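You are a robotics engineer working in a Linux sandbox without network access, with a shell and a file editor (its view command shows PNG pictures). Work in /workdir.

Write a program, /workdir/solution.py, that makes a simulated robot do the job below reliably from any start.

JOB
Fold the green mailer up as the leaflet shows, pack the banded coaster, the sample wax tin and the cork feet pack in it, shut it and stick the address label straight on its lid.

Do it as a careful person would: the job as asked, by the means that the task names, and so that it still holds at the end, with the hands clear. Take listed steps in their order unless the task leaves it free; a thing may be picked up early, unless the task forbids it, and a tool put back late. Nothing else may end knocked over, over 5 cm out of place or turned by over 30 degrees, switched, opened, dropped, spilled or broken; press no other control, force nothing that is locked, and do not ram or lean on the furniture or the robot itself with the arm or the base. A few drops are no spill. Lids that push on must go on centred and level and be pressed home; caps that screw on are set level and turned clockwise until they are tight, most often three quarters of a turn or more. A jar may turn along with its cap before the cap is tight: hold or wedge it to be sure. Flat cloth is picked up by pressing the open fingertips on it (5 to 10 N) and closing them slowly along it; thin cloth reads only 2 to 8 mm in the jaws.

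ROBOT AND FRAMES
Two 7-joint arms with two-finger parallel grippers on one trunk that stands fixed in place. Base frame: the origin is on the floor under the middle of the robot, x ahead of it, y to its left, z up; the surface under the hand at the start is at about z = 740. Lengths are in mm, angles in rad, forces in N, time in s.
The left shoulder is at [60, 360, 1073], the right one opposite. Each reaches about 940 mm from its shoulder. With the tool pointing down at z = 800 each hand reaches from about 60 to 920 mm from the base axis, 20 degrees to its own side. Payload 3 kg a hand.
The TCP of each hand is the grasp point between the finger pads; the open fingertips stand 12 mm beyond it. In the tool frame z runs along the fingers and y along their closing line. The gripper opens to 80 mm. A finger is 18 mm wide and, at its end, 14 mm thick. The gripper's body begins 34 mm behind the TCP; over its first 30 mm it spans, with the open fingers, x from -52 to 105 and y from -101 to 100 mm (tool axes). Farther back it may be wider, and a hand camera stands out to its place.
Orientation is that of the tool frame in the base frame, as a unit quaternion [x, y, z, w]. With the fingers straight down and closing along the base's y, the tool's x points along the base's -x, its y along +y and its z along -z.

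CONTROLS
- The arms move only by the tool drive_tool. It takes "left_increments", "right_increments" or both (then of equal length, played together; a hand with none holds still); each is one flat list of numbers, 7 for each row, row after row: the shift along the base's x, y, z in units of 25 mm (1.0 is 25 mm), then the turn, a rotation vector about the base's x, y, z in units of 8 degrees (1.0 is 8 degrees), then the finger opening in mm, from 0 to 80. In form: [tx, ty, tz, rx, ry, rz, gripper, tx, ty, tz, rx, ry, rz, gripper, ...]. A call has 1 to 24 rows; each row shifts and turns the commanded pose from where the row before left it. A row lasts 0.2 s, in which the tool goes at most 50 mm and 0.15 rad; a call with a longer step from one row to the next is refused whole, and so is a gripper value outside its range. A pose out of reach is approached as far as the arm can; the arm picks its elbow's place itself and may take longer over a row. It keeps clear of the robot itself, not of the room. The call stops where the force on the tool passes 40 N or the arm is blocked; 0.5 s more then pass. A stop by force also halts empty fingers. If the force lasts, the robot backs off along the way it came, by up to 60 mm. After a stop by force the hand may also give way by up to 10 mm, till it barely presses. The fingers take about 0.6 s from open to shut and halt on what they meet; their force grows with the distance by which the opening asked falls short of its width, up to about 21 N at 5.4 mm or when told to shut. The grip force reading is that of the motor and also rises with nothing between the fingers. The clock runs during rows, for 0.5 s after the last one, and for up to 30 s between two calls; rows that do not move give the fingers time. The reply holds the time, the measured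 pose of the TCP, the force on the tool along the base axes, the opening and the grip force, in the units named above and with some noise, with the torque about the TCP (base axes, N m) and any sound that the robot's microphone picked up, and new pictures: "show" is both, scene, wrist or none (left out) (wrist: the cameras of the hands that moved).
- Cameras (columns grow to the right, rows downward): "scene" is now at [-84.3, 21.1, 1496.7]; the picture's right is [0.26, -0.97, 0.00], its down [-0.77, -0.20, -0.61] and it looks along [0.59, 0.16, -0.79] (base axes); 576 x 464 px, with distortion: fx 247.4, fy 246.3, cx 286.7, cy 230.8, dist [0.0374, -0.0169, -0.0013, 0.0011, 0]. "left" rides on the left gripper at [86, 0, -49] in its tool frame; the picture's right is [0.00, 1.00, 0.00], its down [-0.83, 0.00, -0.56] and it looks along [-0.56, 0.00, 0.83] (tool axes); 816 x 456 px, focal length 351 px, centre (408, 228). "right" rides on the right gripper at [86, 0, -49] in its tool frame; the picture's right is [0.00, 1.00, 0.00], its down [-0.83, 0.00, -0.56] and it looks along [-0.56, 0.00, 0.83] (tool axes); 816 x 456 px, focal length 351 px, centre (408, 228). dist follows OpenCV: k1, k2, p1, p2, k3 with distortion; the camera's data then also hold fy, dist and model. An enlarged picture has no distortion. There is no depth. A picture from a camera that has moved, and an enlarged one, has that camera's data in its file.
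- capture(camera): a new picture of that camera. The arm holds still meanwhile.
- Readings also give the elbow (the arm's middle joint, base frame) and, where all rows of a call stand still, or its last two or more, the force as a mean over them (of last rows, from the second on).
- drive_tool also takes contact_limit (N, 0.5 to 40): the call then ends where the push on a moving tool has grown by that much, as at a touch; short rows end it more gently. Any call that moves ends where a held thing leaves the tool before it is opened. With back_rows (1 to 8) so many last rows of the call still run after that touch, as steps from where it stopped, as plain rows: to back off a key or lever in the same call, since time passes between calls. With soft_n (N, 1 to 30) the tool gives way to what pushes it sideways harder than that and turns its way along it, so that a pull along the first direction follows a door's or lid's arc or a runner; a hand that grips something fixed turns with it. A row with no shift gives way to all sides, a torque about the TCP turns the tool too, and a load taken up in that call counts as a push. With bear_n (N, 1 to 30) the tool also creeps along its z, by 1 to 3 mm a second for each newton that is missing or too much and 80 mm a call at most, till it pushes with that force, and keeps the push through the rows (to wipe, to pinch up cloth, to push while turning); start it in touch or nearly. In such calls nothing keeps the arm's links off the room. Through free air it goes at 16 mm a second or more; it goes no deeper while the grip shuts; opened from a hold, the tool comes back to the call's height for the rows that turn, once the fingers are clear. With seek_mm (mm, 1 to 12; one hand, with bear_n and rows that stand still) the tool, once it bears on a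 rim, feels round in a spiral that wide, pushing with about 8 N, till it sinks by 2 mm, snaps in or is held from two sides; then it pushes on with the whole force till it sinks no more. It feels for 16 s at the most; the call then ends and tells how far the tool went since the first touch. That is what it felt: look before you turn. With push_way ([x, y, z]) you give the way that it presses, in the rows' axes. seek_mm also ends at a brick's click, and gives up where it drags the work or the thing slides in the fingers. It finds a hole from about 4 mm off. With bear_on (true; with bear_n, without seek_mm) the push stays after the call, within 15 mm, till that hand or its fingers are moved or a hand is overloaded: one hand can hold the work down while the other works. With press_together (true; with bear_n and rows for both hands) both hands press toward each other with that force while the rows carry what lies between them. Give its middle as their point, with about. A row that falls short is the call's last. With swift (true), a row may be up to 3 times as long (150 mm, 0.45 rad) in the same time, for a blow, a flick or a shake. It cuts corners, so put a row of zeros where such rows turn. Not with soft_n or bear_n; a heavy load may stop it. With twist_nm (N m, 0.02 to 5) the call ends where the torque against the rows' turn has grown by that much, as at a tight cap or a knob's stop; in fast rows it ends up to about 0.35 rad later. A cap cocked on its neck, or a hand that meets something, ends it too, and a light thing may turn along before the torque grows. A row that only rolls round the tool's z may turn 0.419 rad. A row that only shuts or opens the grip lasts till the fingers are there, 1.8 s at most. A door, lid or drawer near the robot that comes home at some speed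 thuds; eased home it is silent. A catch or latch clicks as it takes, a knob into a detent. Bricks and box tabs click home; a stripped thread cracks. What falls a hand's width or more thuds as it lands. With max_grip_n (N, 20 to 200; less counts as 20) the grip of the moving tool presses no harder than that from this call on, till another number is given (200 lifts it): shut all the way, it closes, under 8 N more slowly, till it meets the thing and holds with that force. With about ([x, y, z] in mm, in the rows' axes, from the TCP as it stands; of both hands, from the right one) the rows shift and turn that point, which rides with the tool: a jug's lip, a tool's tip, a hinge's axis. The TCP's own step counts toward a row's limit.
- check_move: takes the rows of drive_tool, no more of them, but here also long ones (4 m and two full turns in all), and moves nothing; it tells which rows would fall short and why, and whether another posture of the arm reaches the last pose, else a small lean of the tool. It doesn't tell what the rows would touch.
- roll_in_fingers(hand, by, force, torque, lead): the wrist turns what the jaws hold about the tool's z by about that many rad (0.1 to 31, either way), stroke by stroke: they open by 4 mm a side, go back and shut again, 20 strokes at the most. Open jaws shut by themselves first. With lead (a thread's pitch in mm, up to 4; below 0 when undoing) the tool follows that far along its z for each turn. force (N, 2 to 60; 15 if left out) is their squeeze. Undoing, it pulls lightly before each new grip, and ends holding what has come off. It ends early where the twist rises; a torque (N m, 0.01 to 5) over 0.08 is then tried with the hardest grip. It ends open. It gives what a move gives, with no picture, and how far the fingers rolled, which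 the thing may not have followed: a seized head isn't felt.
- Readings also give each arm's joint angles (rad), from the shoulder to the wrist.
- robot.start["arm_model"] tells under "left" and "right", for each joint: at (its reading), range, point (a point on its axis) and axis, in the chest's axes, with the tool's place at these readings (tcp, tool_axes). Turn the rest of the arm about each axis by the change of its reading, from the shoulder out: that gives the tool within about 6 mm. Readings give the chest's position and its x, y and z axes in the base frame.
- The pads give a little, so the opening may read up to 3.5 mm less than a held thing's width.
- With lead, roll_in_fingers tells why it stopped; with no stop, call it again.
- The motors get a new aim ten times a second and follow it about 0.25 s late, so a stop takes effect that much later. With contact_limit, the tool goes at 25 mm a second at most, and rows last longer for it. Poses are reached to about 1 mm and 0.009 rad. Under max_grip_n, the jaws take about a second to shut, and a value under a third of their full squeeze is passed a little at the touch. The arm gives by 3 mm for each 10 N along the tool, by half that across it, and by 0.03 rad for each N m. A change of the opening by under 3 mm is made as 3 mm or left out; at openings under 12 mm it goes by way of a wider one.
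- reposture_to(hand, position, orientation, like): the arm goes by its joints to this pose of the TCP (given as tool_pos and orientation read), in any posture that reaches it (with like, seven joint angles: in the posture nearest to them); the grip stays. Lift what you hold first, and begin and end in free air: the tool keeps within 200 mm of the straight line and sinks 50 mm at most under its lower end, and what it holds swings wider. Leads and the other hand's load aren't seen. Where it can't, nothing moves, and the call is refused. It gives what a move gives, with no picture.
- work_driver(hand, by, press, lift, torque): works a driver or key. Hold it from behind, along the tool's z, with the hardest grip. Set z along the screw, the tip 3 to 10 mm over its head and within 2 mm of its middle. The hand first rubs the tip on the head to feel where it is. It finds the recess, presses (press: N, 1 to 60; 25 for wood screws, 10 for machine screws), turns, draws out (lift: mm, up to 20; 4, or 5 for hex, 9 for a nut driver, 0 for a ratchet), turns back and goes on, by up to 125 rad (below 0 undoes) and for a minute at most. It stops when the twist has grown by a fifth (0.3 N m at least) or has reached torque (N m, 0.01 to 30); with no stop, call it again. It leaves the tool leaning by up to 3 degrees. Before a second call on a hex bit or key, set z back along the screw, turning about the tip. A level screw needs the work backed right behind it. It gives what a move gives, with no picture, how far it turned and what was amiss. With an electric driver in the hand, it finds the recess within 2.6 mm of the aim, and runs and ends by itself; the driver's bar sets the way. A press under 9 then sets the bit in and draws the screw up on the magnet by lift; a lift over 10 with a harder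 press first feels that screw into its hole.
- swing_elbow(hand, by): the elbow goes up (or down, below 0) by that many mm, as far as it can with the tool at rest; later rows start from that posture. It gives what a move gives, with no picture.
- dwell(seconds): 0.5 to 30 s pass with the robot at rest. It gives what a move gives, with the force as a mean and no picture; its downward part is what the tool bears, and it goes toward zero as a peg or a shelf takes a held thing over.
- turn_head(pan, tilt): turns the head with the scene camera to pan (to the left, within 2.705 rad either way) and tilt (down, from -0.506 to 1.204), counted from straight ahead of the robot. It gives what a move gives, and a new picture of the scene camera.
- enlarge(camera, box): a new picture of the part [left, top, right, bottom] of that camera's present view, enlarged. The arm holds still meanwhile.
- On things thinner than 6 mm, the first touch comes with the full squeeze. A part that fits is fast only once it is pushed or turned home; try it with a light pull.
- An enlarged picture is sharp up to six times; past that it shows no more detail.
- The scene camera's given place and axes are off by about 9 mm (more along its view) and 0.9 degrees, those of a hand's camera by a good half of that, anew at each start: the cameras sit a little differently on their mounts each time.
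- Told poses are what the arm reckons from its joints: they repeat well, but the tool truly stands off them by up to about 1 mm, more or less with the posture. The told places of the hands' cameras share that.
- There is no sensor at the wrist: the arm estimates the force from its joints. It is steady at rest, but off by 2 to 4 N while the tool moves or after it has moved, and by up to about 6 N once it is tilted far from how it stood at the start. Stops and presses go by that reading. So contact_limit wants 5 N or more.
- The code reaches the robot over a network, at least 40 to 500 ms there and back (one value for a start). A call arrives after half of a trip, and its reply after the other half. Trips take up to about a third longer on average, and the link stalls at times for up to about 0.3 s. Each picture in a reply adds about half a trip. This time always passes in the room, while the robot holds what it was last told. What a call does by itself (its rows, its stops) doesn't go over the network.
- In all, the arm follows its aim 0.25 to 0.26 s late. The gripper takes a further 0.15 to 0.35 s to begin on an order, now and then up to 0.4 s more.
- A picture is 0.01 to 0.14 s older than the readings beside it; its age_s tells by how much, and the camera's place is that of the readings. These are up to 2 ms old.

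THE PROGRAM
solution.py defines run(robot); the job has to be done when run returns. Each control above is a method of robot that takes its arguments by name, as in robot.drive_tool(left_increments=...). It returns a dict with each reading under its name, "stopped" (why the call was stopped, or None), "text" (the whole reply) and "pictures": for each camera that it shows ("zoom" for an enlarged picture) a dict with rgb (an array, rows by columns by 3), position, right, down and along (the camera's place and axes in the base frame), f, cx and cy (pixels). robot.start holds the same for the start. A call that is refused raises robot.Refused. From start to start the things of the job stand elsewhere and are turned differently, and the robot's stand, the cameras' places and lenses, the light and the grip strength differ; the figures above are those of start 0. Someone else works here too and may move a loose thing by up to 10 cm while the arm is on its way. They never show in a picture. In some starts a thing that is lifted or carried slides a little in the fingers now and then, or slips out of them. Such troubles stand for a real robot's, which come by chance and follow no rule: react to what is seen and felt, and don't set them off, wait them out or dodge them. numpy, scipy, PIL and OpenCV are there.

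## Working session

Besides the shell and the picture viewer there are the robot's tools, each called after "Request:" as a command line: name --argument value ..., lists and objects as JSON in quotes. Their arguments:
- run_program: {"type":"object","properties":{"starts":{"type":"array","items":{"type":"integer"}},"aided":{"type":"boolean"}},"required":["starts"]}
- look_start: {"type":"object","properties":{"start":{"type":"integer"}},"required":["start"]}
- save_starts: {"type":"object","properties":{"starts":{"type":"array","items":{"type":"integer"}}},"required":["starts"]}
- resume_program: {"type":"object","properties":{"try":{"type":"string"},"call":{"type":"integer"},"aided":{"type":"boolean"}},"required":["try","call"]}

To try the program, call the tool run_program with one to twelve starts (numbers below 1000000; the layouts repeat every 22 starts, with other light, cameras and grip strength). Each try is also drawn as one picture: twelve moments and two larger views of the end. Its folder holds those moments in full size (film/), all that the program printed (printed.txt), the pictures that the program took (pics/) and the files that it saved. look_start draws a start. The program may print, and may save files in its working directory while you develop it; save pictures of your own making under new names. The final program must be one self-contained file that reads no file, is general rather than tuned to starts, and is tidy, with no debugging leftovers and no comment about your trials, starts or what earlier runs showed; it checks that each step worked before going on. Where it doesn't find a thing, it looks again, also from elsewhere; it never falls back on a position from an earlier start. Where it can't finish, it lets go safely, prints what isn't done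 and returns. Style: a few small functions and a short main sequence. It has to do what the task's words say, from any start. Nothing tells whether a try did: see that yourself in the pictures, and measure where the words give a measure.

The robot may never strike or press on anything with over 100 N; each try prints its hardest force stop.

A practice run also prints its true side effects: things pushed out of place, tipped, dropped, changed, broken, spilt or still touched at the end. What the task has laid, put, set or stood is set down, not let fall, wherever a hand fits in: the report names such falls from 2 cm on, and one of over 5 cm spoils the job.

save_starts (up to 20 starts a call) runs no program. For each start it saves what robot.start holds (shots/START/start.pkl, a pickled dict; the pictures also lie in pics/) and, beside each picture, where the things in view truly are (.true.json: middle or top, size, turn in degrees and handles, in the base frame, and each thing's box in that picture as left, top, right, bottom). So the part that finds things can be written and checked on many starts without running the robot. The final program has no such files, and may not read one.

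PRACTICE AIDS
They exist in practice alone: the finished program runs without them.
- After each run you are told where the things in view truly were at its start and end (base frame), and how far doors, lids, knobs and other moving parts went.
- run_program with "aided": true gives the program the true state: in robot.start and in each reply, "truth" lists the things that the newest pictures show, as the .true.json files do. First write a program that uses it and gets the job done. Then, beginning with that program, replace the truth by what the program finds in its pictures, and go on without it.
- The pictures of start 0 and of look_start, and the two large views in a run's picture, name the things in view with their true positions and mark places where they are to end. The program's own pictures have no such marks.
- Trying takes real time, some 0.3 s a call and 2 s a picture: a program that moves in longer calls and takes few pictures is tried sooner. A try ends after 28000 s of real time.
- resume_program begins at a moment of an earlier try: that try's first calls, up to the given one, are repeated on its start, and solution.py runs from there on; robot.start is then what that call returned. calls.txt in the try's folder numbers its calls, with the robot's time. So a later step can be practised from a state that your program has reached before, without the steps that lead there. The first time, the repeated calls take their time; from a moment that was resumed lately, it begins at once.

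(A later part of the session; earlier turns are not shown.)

View /workdir/pics/lay.png

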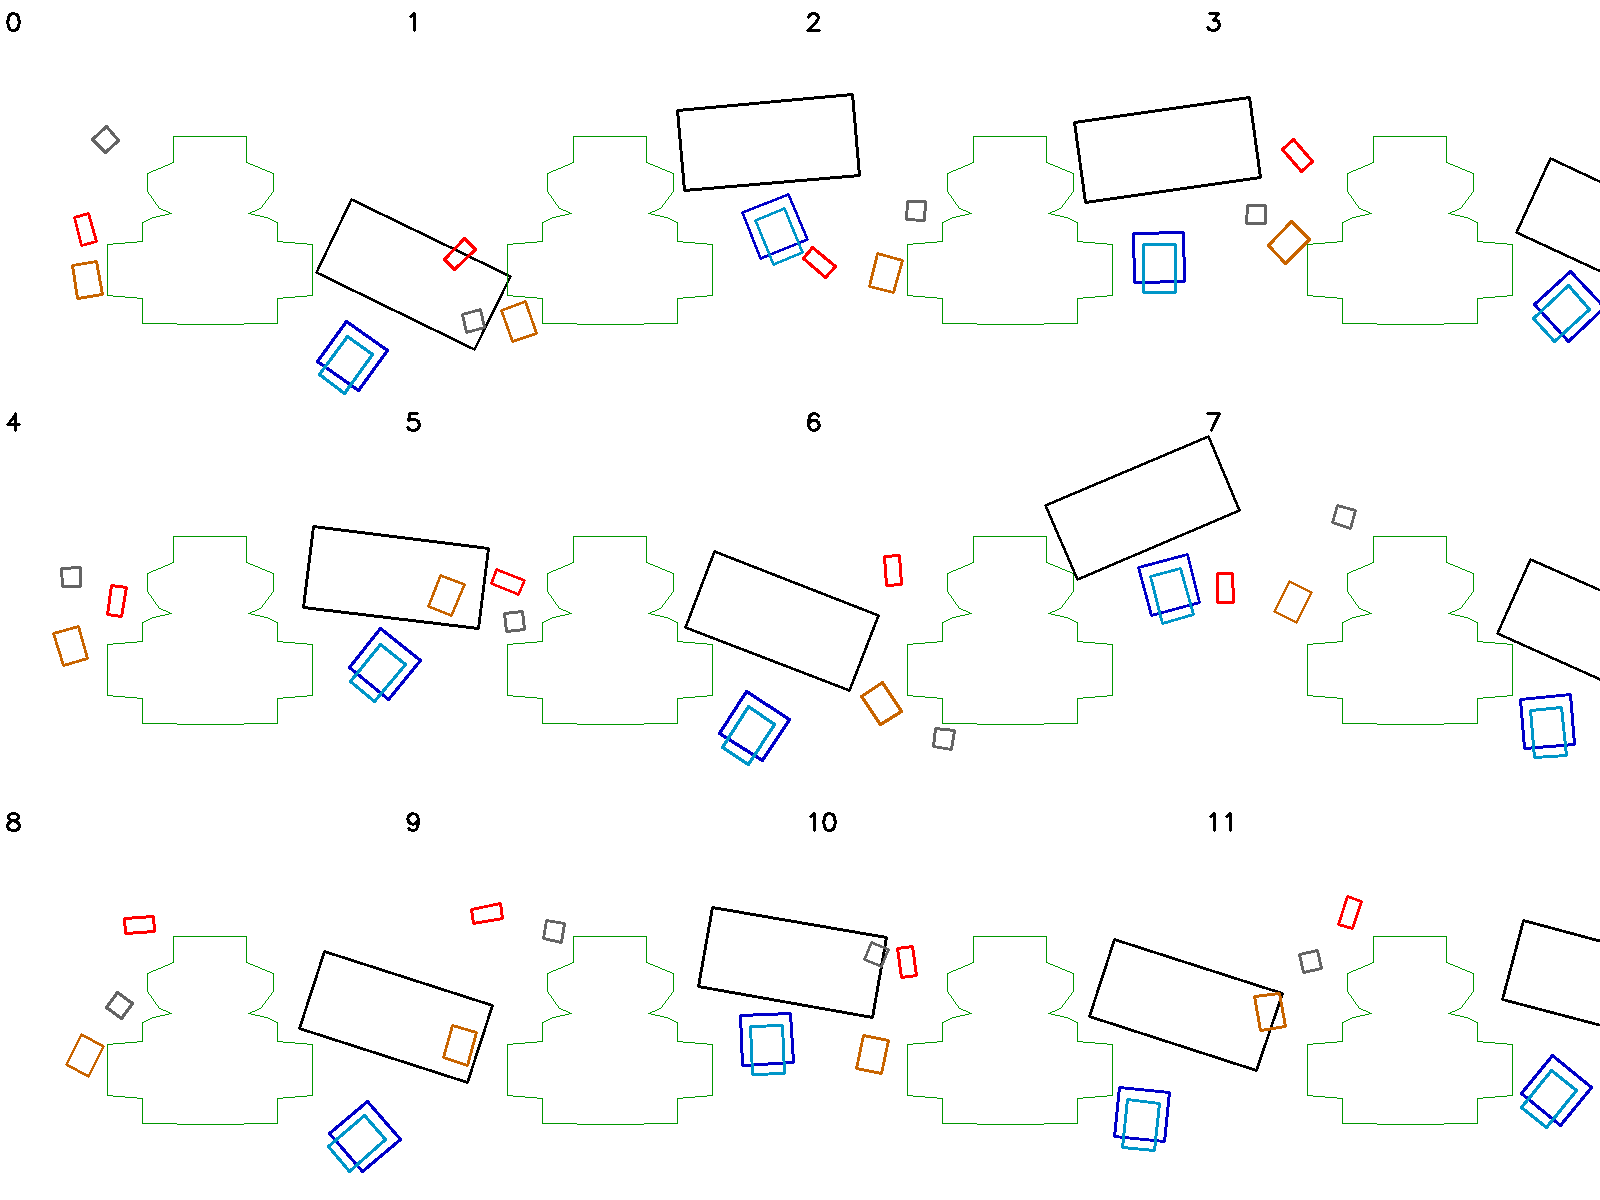

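```bash
cd /workdir; ls; ls dev; wc -l dev/*.py; cat dev/lib1.py
```

```text
dev
pics
runs
shots
solution.py
start0
arm.py
cal.py
data.py
e1.py
e2.py
e3.py
e4.py
e5.py
e6.py
f1.py
f2.py
f3.py
f4.py
f5.py
g1.py
g2.py
g3.py
geo.py
h1.py
h2.py
i1.py
i2.py
i3.py
i4.py
i5.py
i6.py
i7.py
i8.py
j1.py
j2.py
j3.py
k0.py
k1.py
k2.py
kin.py
last.sh
lay.py
lib0.py
lib1.py
mk.sh
plan.py
rect.py
sheet.py
st.py
survey.py
vs.py
   28 dev/arm.py
   20 dev/cal.py
    5 dev/data.py
   23 dev/e1.py
   32 dev/e2.py
   36 dev/e3.py
   26 dev/e4.py
   19 dev/e5.py
   39 dev/e6.py
   32 dev/f1.py
   21 dev/f2.py
   31 dev/f3.py
   29 dev/f4.py
   33 dev/f5.py
   19 dev/g1.py
   14 dev/g2.py
   18 dev/g3.py
   79 dev/geo.py
   24 dev/h1.py
   15 dev/h2.py
   16 dev/i1.py
   11 dev/i2.py
   11 dev/i3.py
   17 dev/i4.py
   15 dev/i5.py
   11 dev/i6.py
   11 dev/i7.py
   15 dev/i8.py
   10 dev/j1.py
   13 dev/j2.py
   13 dev/j3.py
    4 dev/k0.py
   16 dev/k1.py
   16 dev/k2.py
   30 dev/kin.py
   21 dev/lay.py
   90 dev/lib0.py
  174 dev/lib1.py
   24 dev/plan.py
    8 dev/rect.py
    9 dev/sheet.py
  110 dev/st.py
   22 dev/survey.py
    7 dev/vs.py
 1217 total
import numpy as np, cv2, pickle, sys
from scipy.spatial.transform import Rotation as Rot
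from PIL import Image
np.set_printoptions(precision=1, suppress=True, linewidth=200)
def V(*a): return np.array(a, float)
def unit(v): v=np.asarray(v,float); return v/np.linalg.norm(v)
def frame(z, x):
    z=unit(z); x=np.asarray(x,float); x=unit(x-z*(x@z)); return np.column_stack([x,np.cross(z,x),z])
def rot(axis, deg): return Rot.from_rotvec(unit(axis)*np.radians(deg)).as_matrix()
def sin(a): return np.sin(np.radians(a))
def cos(a): return np.cos(np.radians(a))
def lerp(a,b,t): return np.asarray(a,float)*(1-t)+np.asarray(b,float)*t
HANDS=('left','right'); HAND={1:'right',-1:'left'}
UP=V(0,0,1)
class Abort(Exception): pass
def run(robot):
    g=Rig(robot)
    try: main(g)
    except Abort: g.look('ABORT',name='abort')
class Rig:
    strict=True
    def __init__(s, robot):
        sys.stdout=open('log.txt','w',buffering=1)
        s.robot=robot; s.r=robot.start if 'time' in robot.start else robot.dwell(seconds=0.5); s.grip={h:float(np.clip(s.r[h+'_grip_width'],0,80)) for h in HANDS}
        for h in HANDS:
            if s.grip[h]<5: s.grip[h]=0.
        s.n=0; s.things={}; s.cmd={h:s.pose(h) for h in HANDS}; s.calls=0
        s.note(s.r); s.calls=0
        st=dict(s.r,arm_model=robot.start.get('arm_model') or ARM_MODEL); s.arms={S:Arm(st,S) for S in (-1,1)}
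        if s.r['time']>0: s.snap('scene'); s.calls=1+('time' not in robot.start)
    def note(s,r):
        s.calls+=1
        if 'time' in r: s.r=r
        s.n+=1
        for x in r.get('truth') or []: s.things[x['name'].replace('green mailer ','')]=dict(x,t=s.n)
        return r
    def pose(s,h): return V(*s.r[h+'_tool_pos']), Rot.from_quat(s.r[h+'_orientation']).as_matrix()
    def force(s,h): return V(*s.r[h+'_contact_force'])
    def width(s,h): return s.r[h+'_grip_width']
    def rows(s,h,way,step,turn):
        p,R=s.cmd[h]; g=s.grip[h]; out=[]
        for w in way:
            q=p if w[0] is None else np.asarray(w[0],float); Q=R if len(w)<2 or w[1] is None else w[1]
            g=g if len(w)<3 or w[2] is None else w[2]
            rv=Rot.from_matrix(Q@R.T).as_rotvec()
            n=max(1,int(np.ceil(max(np.linalg.norm(q-p)/step,np.linalg.norm(rv)/turn))))
            out+=[[*((q-p)/n/25),*(np.degrees(rv)/n/8),g]]*n
            p,R=q,Q
        s.grip[h]=g; s.cmd[h]=(p,R)
        return out
    def go(s,ways,step=45,turn=0.14,**kw):
        rows={HAND.get(h,h):s.rows(HAND.get(h,h),w,step,turn) for h,w in ways.items() if w}
        n=max(map(len,rows.values()))
        for h in rows: rows[h]+=[[0]*6+[s.grip[h]]]*(n-len(rows[h]))
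        for i in range(0,n,24):
            a={h+'_increments':[float(x) for r in rows[h][i:i+24] for x in r] for h in rows}
            r=s.note(s.robot.drive_tool(**a,**kw))
            extra=[l for l in r['text'].split('\n') if not l.startswith(('time','left_','right_','chest','head','left joints','right joints','stops so','truth'))]
            if extra: print('NOTE',s.calls,[e[:150] for e in extra])
            if any('out of reach' in e for e in extra):
                print('JOINTS',s.r['left_joint angles'],s.r['right_joint angles'])
                if s.strict: raise Abort
            if r['stopped']:
                if s.strict and 'contact_limit' not in kw: raise Abort
                for h in rows: s.cmd[h]=s.pose(h)
                break
        for h in rows:
            e=s.pose(h)[0]-s.cmd[h][0]; a=np.degrees(Rot.from_matrix(s.pose(h)[1]@s.cmd[h][1].T).magnitude())
            if np.linalg.norm(e)>10 or a>4: print('SHORT',h,e,round(a),np.round(s.r[h+'_joint angles'],2))
            if np.linalg.norm(e)>16 or a>8 or (np.linalg.norm(e)>3 and np.linalg.norm(s.force(h))<6): s.cmd[h]=s.pose(h)
        return r
    def home(s,S,pose,swivel=45):
        h=HAND[S]; q,e=s.arms[S].posture(pose[0],pose[1],swivel)
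        s.note(s.robot.reposture_to(hand=h,position=[float(x) for x in pose[0]],orientation=[float(x) for x in Rot.from_matrix(pose[1]).as_quat()],like=[float(x) for x in q])); s.cmd[h]=pose[:2]
        print('home',h,q.round(2).tolist(),round(e),np.round(s.r[h+'_joint angles'],2).tolist())
    def elbow(s,S,want=48):
        h=HAND[S]; arm=s.arms[S]; q=V(*s.r[h+'_joint angles']); P,_,p,R=arm.fk(q); now=np.degrees(arm.swivel(P)[0])
        if abs(now-want)<12: return
        by=arm.fk(arm.ik(p,R,q,want)[0])[0][3,2]-P[3,2]
        if now>3: s.note(s.robot.swing_elbow(hand=h,by=float(by)))
        print('elbow',h,round(now),round(by),s.swivels())
    def swivels(s): return [round(np.degrees(a.swivel(a.fk(V(*s.r[HAND[S]+'_joint angles']))[0])[0])) for S,a in s.arms.items()]
    def snap(s,cam,name=None,box=None):
        r=s.note(s.robot.enlarge(camera=cam,box=box) if box else s.robot.capture(camera=cam))
        pic=r['pictures']['zoom' if box else cam]
        if name:
            Image.fromarray(pic['rgb']).save(name+'.png'); pickle.dump(pic,open(name+'.pkl','wb'))
        return pic
    def angles(s):
        return ' '.join(''.join(w[0] for w in k.split()).upper()+'=%.0f'%v['now'] for k,v in sorted(s.things.items()) if 'now' in v and v['t']==s.n and abs(v['now'])>0.7)
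    def look(s,tag,M=np.eye(3),name=None):
        if name:
            p=s.r_pic=s.snap('scene'); 
        s.snap('scene') if not name else s.zoom(name)
        t=s.things['green mailer']
        print('#%d'%s.calls,tag,'|',s.angles(),'|',[int(x) for x in t['centre']],t['yaw'],t['tilt'],'L',M.T@s.force('left'),s.width('left'),'R',M.T@s.force('right'),s.width('right'),'sw',s.swivels(),'\t\t\tJ',s.r['left_joint angles'],s.r['right_joint angles'])
    def zoom(s,name,half=75):
        p=s.r_pic; d=V(*s.things['green mailer']['centre'])+V(0,0,70)-p['position']; z=d@p['along']
        x,y=p['cx']+p['f']*(d@p['right'])/z,p['cy']+p['f']*(d@p['down'])/z
        r=s.note(s.robot.enlarge(camera='scene',box=[int(x-half*1.24),int(y-half),int(x+half*1.24),int(y+half)]))
        s.shots=getattr(s,'shots',0)+1
        im=r['pictures']['zoom']['rgb'].copy(); cv2.putText(im,name,(5,22),0,0.7,(255,255,0),2)
        Image.fromarray(im).save('z%02d.png'%s.shots)
class Box:
    """frame on the table; side=-1 mirrors u"""
    def __init__(s,c,yaw,side=1): s.c=V(c[0],c[1],740); s.yaw=yaw; s.M=rot(UP,yaw); s.side=side; s.A=s.M@np.diag([side,1,1])
    def on(s,side): return Box(s.c,s.yaw,side)
    def at(s,*p): return s.c+s.A@V(*p)
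    def pose(s,p,z,x,grip=None): return s.at(*p),frame(s.A@V(*z),s.A@V(*x)),grip
    def tip(s,p,z,x,grip=None): return s.pose(V(*p)-12*unit(z),z,x,grip)
def true_box(g):
    t=g.things['green mailer']; n=t['t']
    A=[(0,0)]; B=[t['centre'][:2]]
    for k,a in {'left outer wall':(-103.2,0),'right outer wall':(103.2,0),'front wall':(0,-63.8),'back wall':(0,63.8)}.items():
        x=g.things.get(k)
        if x and x['t']==n: A.append(a); B.append(x['pivot'][:2])
    A=np.array(A,float); B=np.array(B,float); a=A-A.mean(0); b=B-B.mean(0); yaw=t['yaw']
    if len(A)>2: yaw=np.clip(np.degrees(np.arctan2((a[:,0]*b[:,1]-a[:,1]*b[:,0]).sum(),(a*b).sum())),yaw-0.5,yaw+0.5)
    if t['tilt']>2: return Box(V(*t['centre'])-rot(UP,yaw)[:,1]*63.8*(1-cos(t['tilt'])),yaw)
    return Box(B.mean(0)-rot(UP,yaw)[:2,:2]@A.mean(0),yaw)
DN=(0,0,-1); OUT=(1,0,0); IN=(-1,0,0); FRONT=(0,-1,0); BACK=(0,1,0)
STILL=[(None,)]
def along(i): return V(0,cos(i),-sin(i))       # tool direction at inclination i, pointing away from the robot
def ori(a,b,psi):
    z=-unit(V(np.tan(np.radians(a)),np.tan(np.radians(b)),1)); return z,V(cos(psi),-sin(psi),0)   # psi 0: camera outward, 90: toward the robot
def earpose(b,wall,th,h,r,a,bk,psi,sg=1,off=15,up=0):
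    w=V(0,sg*cos(wall),sin(wall)); f=V(0,-sg*sin(wall),cos(wall)); e=V(1,0,0)*cos(th)+f*sin(th); n=V(1,0,0)*sin(th)-f*cos(th)
    z,x=ori(a,bk,psi)
    return b.tip(V(99.8,sg*63.8,1.45)+h*w+r*e+off*n-up*z,z,x,0)
BH=V(0,63.8,1.45)
def wall_grip(b,u,incl,tilt=0,grip=0,dv=0,dz=0):
    hinge=BH-127.6*along(tilt)+V(u,dv,dz)
    return b.pose(hinge-57*along(incl),along(incl),OUT,grip)
class Rolled:
    """the box tipped about its far side crease, so that this side rises"""
    def __init__(s,b,rho): s.b=b; s.Q=rot((0,-1,0),rho); s.p=V(-172,0,0)
    def pose(s,p,z,x,grip=None): return s.b.pose(s.p+s.Q@(V(*p)-s.p),s.Q@V(*z),s.Q@V(*x),grip)
    def pt(s,p): return s.p+s.Q@(V(*p)-s.p)
def inner(b,C,a,w,v=0):
    """tip centre of the inner finger at C=(u,z); lean a outward"""
    z=V(-sin(a),0,-cos(a)); y=V(cos(a),0,-sin(a))
    return b.tip(V(C[0],v,C[1])+(w/2+7)*y,z,FRONT,w)

ARM_MODEL={'left': {'at': [0.02251, -0.51714, -0.01833, 2.57995, -0.01012, 1.07896, 0.01187], 'range': [[-2.86234, 2.86234], [-1.72788, 1.72788], [-2.86234, 2.86234], [0.10472, 3.03687], [-2.86234, 2.86234], [-0.57596, 3.12414], [-3.64774, 2.07694]], 'point': [[60.0, 360.0, 0.0], [60.0, 360.0, 0.0], [-96.2, 363.5, 274.7], [-24.5, 363.4, 315.5], [352.9, 359.9, 206.8], [352.9, 359.9, 206.8], [440.9, 358.9, 99.7]], 'axis': [[0.0, 0.0, -1.0], [0.0225, 0.9997, 0.0], [0.4942, -0.0111, -0.8693], [0.0066, 0.9999, -0.009], [-0.8813, 0.0101, 0.4724], [0.0113, 0.9999, -0.0001], [0.0001, 0.0001, 1.0]], 'slides': [False, False, False, False, False, False, False], 'tcp': [440.9, 358.9, -0.3], 'tool_axes': [[-1.0, -0.0005, 0.0001], [-0.0005, 1.0, -0.0001], [-0.0001, -0.0001, -1.0]]}, 'right': {'at': [0.40823, 0.44733, 0.08133, 1.41564, -0.03665, 1.28002, 0.49236], 'range': [[-2.86234, 2.86234], [-1.72788, 1.72788], [-2.86234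, 2.86234], [0.10472, 3.03687], [-2.86234, 2.86234], [-0.57596, 3.12414], [-3.64774, 2.07694]], 'point': [[60.0, -360.0, 0.0], [60.0, -360.0, 0.0], [185.4, -305.7, 284.9], [250.8, -270.1, 249.3], [597.3, -87.8, 218.3], [597.3, -87.8, 218.3], [674.9, -46.2, 111.3]], 'axis': [[0.0, 0.0, 1.0], [-0.3971, 0.9178, 0.0], [0.397, 0.1717, 0.9016], [-0.4629, 0.8857, 0.0351], [0.8444, 0.4527, -0.2866], [-0.4725, 0.8813, 0.0], [0.0, 0.0, -1.0]], 'slides': [False, False, False, False, False, False, False], 'tcp': [674.9, -46.2, 11.3], 'tool_axes': [[-1.0, 0.0002, 0.0], [0.0002, 1.0, 0.0], [0.0, 0.0, -1.0]]}}
class Arm:
    def __init__(s,start,S):
        m=start['arm_model'][HAND[S]]; c=V(*start['chest position']); A=np.array(start['chest axes']).T; s.S=S
        s.at=V(*m['at']); s.P=np.array(m['point'])@A.T+c; s.A=np.array([unit(A@a) for a in m['axis']]); s.lo,s.hi=np.array(m['range']).T
        s.tcp=A@m['tcp']+c; s.T=Rot.from_matrix(A@np.array(m['tool_axes']).T).as_matrix()
    def fk(s,q):
        R=np.eye(3); t=np.zeros(3); P=[]; A=[]
        for p,a,Q in zip(s.P,s.A,Rot.from_rotvec(s.A*(q-s.at)[:,None]).as_matrix()):
            P.append(R@p+t); A.append(R@a); t=t+R@(p-Q@p); R=R@Q
        return np.array(P),np.array(A),R@s.tcp+t,R@s.T
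    def swivel(s,P):
        n=unit(P[5]-P[1]); out=unit(np.cross(n,UP))*s.S; e=P[3]-P[1]
        return np.arctan2(e@out,e@np.cross(out,n)*s.S),n
    def ik(s,p,R,q,swivel=None,n=60):
        q=np.array(q,float)
        for _ in range(n):
            P,A,t,T=s.fk(q); e=np.r_[(p-t)/300,Rot.from_matrix(R@T.T).as_rotvec()]; J=np.vstack([np.cross(A,t-P).T/300,A.T])
            if swivel is not None:
                a,ax=s.swivel(P); e=np.r_[e,0.1*(np.radians(swivel)-a)]; J=np.vstack([J,0.1*s.S*np.r_[A[:3]@ax,0,0,0,0]])
            d=J.T@np.linalg.solve(J@J.T+1e-4*np.eye(len(e)),e); q=np.clip(q+d*min(1,0.3/max(1e-9,abs(d).max())),s.lo,s.hi)
            if abs(d).max()<1e-3: break
        return q,np.linalg.norm(e)*300
    def posture(s,p,R,swivel):
        best=None
        for q0 in ((-0.4,0.6,1.0,2.2,-0.5,1,-0.8),(1.2,-0.6,-0.6,2.5,-0.4,1,-0.8)):
            for j7 in (-2.4,0.6):
                q=np.array(q0)*V(s.S,1,s.S,1,s.S,1,1); q[6]=j7; q,e=s.ik(p,R,q,swivel)
                cost=e+max(abs(q[0]),abs(q[2]))+abs(q[4])
                if best is None or cost<best[0]: best=cost,q,e
        return best[1:]
```

```bash
cd /workdir; cat dev/st.py; cat dev/k1.py; cat dev/k2.py; cat dev/j2.py; cat dev/mk.sh dev/last.sh dev/sheet.py
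```

```text
def lean(a): return (-sin(a),0,-cos(a))
def fw_hold(h,rho=0,fw=88,u=72,a=20,grip=0,up=0):
    Q=rot((-1,0,0),fw-90); z=Q@V(*lean(a))
    return Rolled(h,rho).pose(V(u,-63.8,1.45)+Q@V(0,0,54)-up*z,z,Q@V(*OUT),grip)
def take_fw(g,h):
    g.go({h.side:[fw_hold(h,0,78,grip=50,up=90)]}); g.elbow(h.side); g.go({h.side:[fw_hold(h,0,78,grip=50),fw_hold(h,0,78,grip=0)]},step=20)
    g.go({h.side:[fw_hold(h,0,88)]},step=5)
def leave_fw(g,h):
    g.go({h.side:[fw_hold(h,0,80),(None,None,44),(None,),fw_hold(h,0,80,grip=44,up=90)]},step=20)
def park(h): return h.pose((240,-30,260),DN,(1,-1,0))
def ears(g,b,S,st):
    h=b.on(S); g.elbow(S); g.elbow(-S)
    F=lambda th,r=45,up=0: earpose(h,88,th,42,r,0,0,30,-1,14,up)
    g.go({S:[F(-12,38,100)]}); g.elbow(S); g.go({S:[F(-12,38)]+[F(t) for t in (15,40,65,90,115,135,149)]},step=12); st('F149'); g.note(g.robot.dwell(seconds=4))
    g.go({S:[F(t) for t in (120,90,65)]+[F(65,up=90)]},step=20); st('rel')
    B=lambda th,psi,a,bk,r,up=0,wall=72: earpose(h,wall,th,36,r,a,bk,psi,1,15,up)
    p=B(-25,0,27,-15,52,wall=66); out=lambda du,dz=0: (p[0]+h.A@V(du,0,dz),p[1],0)
    g.go({S:[h.pose((215,20,150),lean(27),OUT),out(55,60),out(55)]}); g.elbow(S); g.go({S:[out(20)]},step=12); st('behind','behind')
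    for a in ((0,0,27,-15,52),(30,10,27,-15,52),(60,35,22,-12,50),(90,55,15,-8,48),(120,60,15,-5,46),(138,60,15,-5,46),(152,60,15,-5,46)):
        g.go({S:[B(*a)]},step=12)
    st('B152')
    g.note(g.robot.dwell(seconds=4))
    g.go({S:[B(t,60,15,-5,46) for t in (130,100,65)]+[B(65,60,15,-5,46,100)]},step=20); st('rel','ears')
def flap_up(g,b,S,st):
    h=b.on(S); o=b.on(-S)
    def hold(rho): return Tipped(o,rho)
    def Tipped(o,rho):
        p,R,w=fw_hold(o,0,88); Q=rot(h.A@V(0,-1,0)*S,rho); c=h.at(-172,0,0); return c+Q@(p-c),Q@R,w
    g.go({S:[inner(h,(265,190),8,0,-5)]}); g.elbow(S)
    g.go({-S:[hold(r) for r in (8,16,24)]},step=8); st('rolled','rolled')
    def tip(rho,ow,d=120,a=15,w=0): return inner(h,Rolled(h,rho).pt((103.2+d*cos(ow)+9*sin(ow),0,1.5+d*sin(ow)-9*cos(ow)))[::2],a,w,-5)
    g.go({S:[inner(h,(235,140),15,0,-5)]},step=15); st('by')
    for rho,ow in ((24,5),(22,20),(16,35),(8,50),(0,65),(0,80),(0,90)):
        g.go({S:[tip(rho,ow)],-S:[hold(rho)]},step=12)
    st('flap90')
def deep(h,fw,rho=0,grip=0,a=8,up=0,u=84):
    """grip with the underside just over the front wall's top corner; rho tips the box about this side's flap"""
    z=V(*lean(a)); p=V(u,0,67.2+(100.5-u)*np.tan(np.radians(a)))+(35-up)*z
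    Q=rot((-1,0,0),fw-90); T=rot((0,1,0),rho); c=V(172,0,0)
    return h.pose(c+T@(V(0,-63.8,1.45)+Q@p-c),T@Q@z,T@Q@V(*OUT),grip)
def lid_up(g,b,S,st):
    h=b.on(S); o=b.on(-S)
    at=lambda a,r=228,up=0: h.tip((62,63.8+r*cos(a)+14,r*sin(a)+up),lean(10),FRONT,0)
    g.go({S:[h.tip((150,40,300),DN,FRONT,0),at(56,up=90)]}); g.go({S:[at(56)]+[at(a) for a in (66,76,86,95)]},step=15); st('lid','lid')
    g.go({-S:[deep(o,88),deep(o,94)]},step=5); st('blocked')
    g.go({S:[at(86),at(86,up=70),inner(h,(200,260),0,0,-5)]}); st('off')
def ear_edge(s,d):
    """(v,z) of the back ear's sloped top edge, s from its crease, with the wall leaning out by d"""
    h=62-0.52*(s-35); return V(63.8+h*sin(d)-s*cos(d),1.45+h*cos(d)+s*sin(d))
PUSH=dict(push_way=[0,0,-1])
def press_ear(g,h,st):
    S=h.side; at=lambda d,up=0: h.tip((105,ear_edge(48,d)[0]-9,ear_edge(48,d)[1]+up),lean(8),FRONT,0)
    g.go({S:[at(24,90)]}); g.elbow(S); g.go({S:[at(24,12)]},step=20); g.go({S:[at(d) for d in (24,18,12,6,0)]},step=5); st('carried')
    g.go({S:STILL*3},bear_n=15,bear_on=True,**PUSH); st('pressed','pressed')
def span(h,dv=0,up=0,t=16,w=74,u=104):
    y=V(0,cos(t),sin(t)); return h.tip(V(u,-65.3+dv,33+up)+w/2*y,(0,sin(t),-cos(t)),OUT,w)
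def hold_walls(g,o,st):
    S=o.side
    g.go({S:[span(o,-20,60)]}); g.elbow(S); g.go({S:[span(o,-20,17),span(o,-3,8),span(o,0,3)]},step=8); st('span')
    g.go({S:STILL*3},bear_n=15,bear_on=True,**PUSH); st('both','both')
def edge(b,phi,press,incl=87,dz=0.8,d=0,o=70,U=45):
    z=along(incl); n=V(0,sin(incl),cos(incl)); E=BH-(194-press)*along(phi)+V(U,0,dz)
    return b.pose(E+(d-12)*z+o/2*n,z,OUT,o)
def lift(g,h,st):
    S=h.side; o=h.on(-S); z=rot(UP,-45)@along(120); x=V(-1,-1,0); hand=HAND[S]
    g.home(-S,o.tip((220,100,220),DN,(1,-1,0),0)); g.home(S,edge(h,0,-6,dz=150))
    g.go({S:[edge(h,0,-6,dz=20)],-S:[o.tip((20,170,80),z,x,0),o.tip((0,150,20),z,x,0)]}); g.go({-S:[o.tip((0,150,9),z,x,0)],S:[edge(h,0,-6)]},step=4)
    g.go({-S:STILL*3},bear_n=27,bear_on=True,**PUSH)
    g.go({S:STILL*3},bear_n=6,**PUSH)
    p=1
    while p<12:
        g.go({S:[edge(h,0,p)]},step=1.5,bear_n=6,**PUSH)
        if g.width(hand)>70.75: break
        p+=1.2
    st('push %.1f'%p); p+=1; p0=p; ws=[]
    for a in (1.5,5,11,18,26,34):
        g.go({S:[edge(h,a,p)]},step=8); ws.append(g.width(hand))
        if g.width(hand)<70.12: break
        p+=np.clip((71.1-g.width(hand))*2,-0.5,1.5)
    st('top %s'%ws)
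    g.go({S:[edge(h,a-4,p-6),edge(h,a-6,-25)]},step=11); st('rel')
    T=lambda phi,p,incl,dz=0: edge(h,phi,p,incl,dz)
    g.cmd[hand]=g.pose(hand)
    g.go({S:[T(0,-16,72,25)]},step=20); g.go({S:[T(0,-14,72,5)]},step=8); g.go({S:STILL*3},bear_n=5,**PUSH)
    p=p0-1
    while p<p0+12:
        g.go({S:[T(0,p,72,5)]},step=3,bear_n=5,**PUSH)
        if g.width(hand)>70.5: break
        p+=1.5
    st('push %.1f'%p)
    g.go({S:[T(a,p+dp,i,5) for a,dp,i in ((5,0.5,72),(12,1.5,70),(20,3,64),(28,5,58),(36,8,56),(42,12,56))]},step=8)
    g.go({S:[edge(h,42,p+12,56,5,o=40),wall_grip(h,45,58,47,40)]},step=5); st('in')
    g.go({S:[(None,None,0)]}); st('grip')
def roll_over(g,h,st):
    S=h.side; o=h.on(-S); z=rot(UP,-45)@along(120); x=V(-1,-1,0); U=45; down=dict(bear_n=10,**PUSH); hand=HAND[S]
    W=lambda t,i,dv=0,dz=0: wall_grip(h,U,i,t,dv=dv,dz=dz)
    g.go({S:[W(60,66,2),W(75,80,2)]},step=11)
    g.go({-S:[o.tip((30,175,80),z,x),o.tip((280,150,220),DN,(1,-1,0))]}); st('off')
    dv=-35; g.go({S:[W(78,97,dv,1)]},step=11)
    g.go({S:STILL*8},**down); st('pin')
    g.go({S:[W(t,i,dv) for t,i in ((90,101),(102,106),(114,111),(126,115))]},step=6,**down)
    for _ in range(3):
        p,R=g.cmd[hand]=g.pose(hand); F=h.A.T@(p+57*R[:,2]-h.c); t=180-np.degrees(np.arcsin(min(1,(F[2]-1)/127.6))); dv=F[1]-63.8+127.6*cos(t); st('t=%.0f dv=%.0f'%(t,dv))
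        if t>134: break
        g.go({S:[W(137,115,dv)]+STILL*3},step=6,**down)
    g.go({S:STILL*20},**down); st('limit'); g.cmd[hand]=g.pose(hand)
    g.go({S:[W(122,112,dv,3),W(105,100,dv,6),W(90,85,dv/2,8),W(75,78,0,6)]},step=11); st(75)
    g.go({S:[W(55,80,0,3),W(35,85,0,2),W(15,90,0,0),W(0,90,0,-1)]},step=11); st('down')
    g.go({S:[W(0,105,0,-1),W(0,121,0,-1)]+STILL*20},step=8); st('FW120')
    g.go({S:[W(0,100),W(0,72),(None,None,56),(None,),h.pose(V(45,-63.8,0)-150*along(72),along(72),OUT)]},step=15); st('free')
def main(g):
    b=true_box(g); M=b.M
    def st(tag,name=None): g.look(tag,M,name)
    lift(g,b,st); roll_over(g,b,st)
    b=true_box(g); take_fw(g,b); st('held'); b=true_box(g)
    ears(g,b,-1,st); g.go({-1:[park(b.on(-1))]})
    leave_fw(g,b); g.go({1:[park(b)]}); st('free'); b=true_box(g)
    take_fw(g,b.on(-1)); st('held'); b=true_box(g)
    ears(g,b,1,st); b=true_box(g); S=1; h=b; o=b.on(-1)
    flap_up(g,b,S,st)
    g.note(g.robot.dwell(seconds=3))
    g.go({S:[inner(h,(135,120),15,0,-5),inner(h,(180,105),15,0,-5),inner(h,(215,160),15,0,-5)]},step=20); st('flap')
    g.go({-S:[fw_hold(o,0,80),(None,None,44),(None,),fw_hold(o,0,80,grip=44,up=70)]},step=20); st('free'); b=true_box(g); h=b.on(S); o=b.on(-S); print(b.c,b.yaw)
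    press_ear(g,h,st); b=true_box(g); h=b.on(S); o=b.on(-S); print(b.c,b.yaw)
    hold_walls(g,o,st)
    g.go({S:[h.tip((110,0,150),lean(10),FRONT,0)]},step=20); st('off','off')
def main(g):
    b=Box((410,85),-99); M=b.M
    def st(tag,name=None): g.look(tag,M,name)
    roll_over(g,b,st)
    b=true_box(g); take_fw(g,b); st('held'); b=true_box(g)
    ears(g,b,-1,st); g.go({-1:[park(b.on(-1))]})
    leave_fw(g,b); g.go({1:[park(b)]}); st('free'); b=true_box(g)
    take_fw(g,b.on(-1)); st('held'); b=true_box(g)
    ears(g,b,1,st); b=true_box(g); S=1; h=b; o=b.on(-1)
    flap_up(g,b,S,st)
    g.note(g.robot.dwell(seconds=3))
    g.go({S:[inner(h,(135,120),15,0,-5),inner(h,(180,105),15,0,-5),inner(h,(215,160),15,0,-5)]},step=20); st('flap')
    g.go({-S:[fw_hold(o,0,80),(None,None,44),(None,),fw_hold(o,0,80,grip=44,up=70)]},step=20); st('free'); b=true_box(g); h=b.on(S); o=b.on(-S); print(b.c,b.yaw)
    press_ear(g,h,st); b=true_box(g); h=b.on(S); o=b.on(-S); print(b.c,b.yaw)
    hold_walls(g,o,st)
    g.go({S:[h.tip((110,0,150),lean(10),FRONT,0)]},step=20); st('off','off')
def main(g):
    b=Box((413,83),-99); M=b.M; S=1; h=b.on(S); o=b.on(-S)
    def st(tag,name=None): g.look(tag,M,name)
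    g.home(1,inner(h,(235,260),0,0))
    leave_fw(g,o); g.home(-1,deep(o,76,up=190))
    g.go({-S:[deep(o,76,grip=40,up=80)]}); g.go({-S:[deep(o,76,grip=40),deep(o,76)]+STILL*3},step=15); st('deep')
    lid_up(g,b,S,st)
    flap_up(g,b,S,st)
    def roll(phi,a,w): return inner(h,(100-48*sin(phi)+5*cos(phi),72+48*cos(phi)+5*sin(phi)),a,w,-5)
    for a in ((25,20,40),(50,20,70),(75,20,70),(95,15,66),(115,8,58),(130,0,52)):
        g.go({S:[roll(*a)]},step=10); st(a[0],'p130' if a[0]==130 else None)
    for w in (36,24,16):
        g.go({S:[h.tip((107-w/2,-5,30),DN,FRONT,w)]},step=5); st('w%d'%w,'w16' if w==16 else None)
#!/bin/bash
# usage: mk.sh files...
cat "$@" > /workdir/solution.py
#!/bin/bash
for d in $(ls -d /workdir/runs/* | tail -${1:-1}); do echo $d; cut -f1 $d/log.txt | cut -c1-${2:-220}; done
import sys,glob,numpy as np
from PIL import Image
d=sorted(glob.glob('/workdir/runs/*'))[-int(sys.argv[1]) if len(sys.argv)>1 else -1]
pat=sys.argv[2] if len(sys.argv)>2 else 'z*.png'
fs=sorted(glob.glob(d+'/'+pat)); n=len(fs); c=min(n,3 if n!=4 else 2) if n<=9 else 4
ims=[Image.open(f) for f in fs]; w=480 if c<4 else 400; h=int(w*max(i.height/i.width for i in ims))
S=Image.new('RGB',(c*w,h*((n+c-1)//c)))
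for k,i in enumerate(ims): S.paste(i.resize((w,int(w*i.height/i.width)),Image.LANCZOS),(k%c*w,k//c*h))
S.save('/workdir/pics/sheet.png')
```

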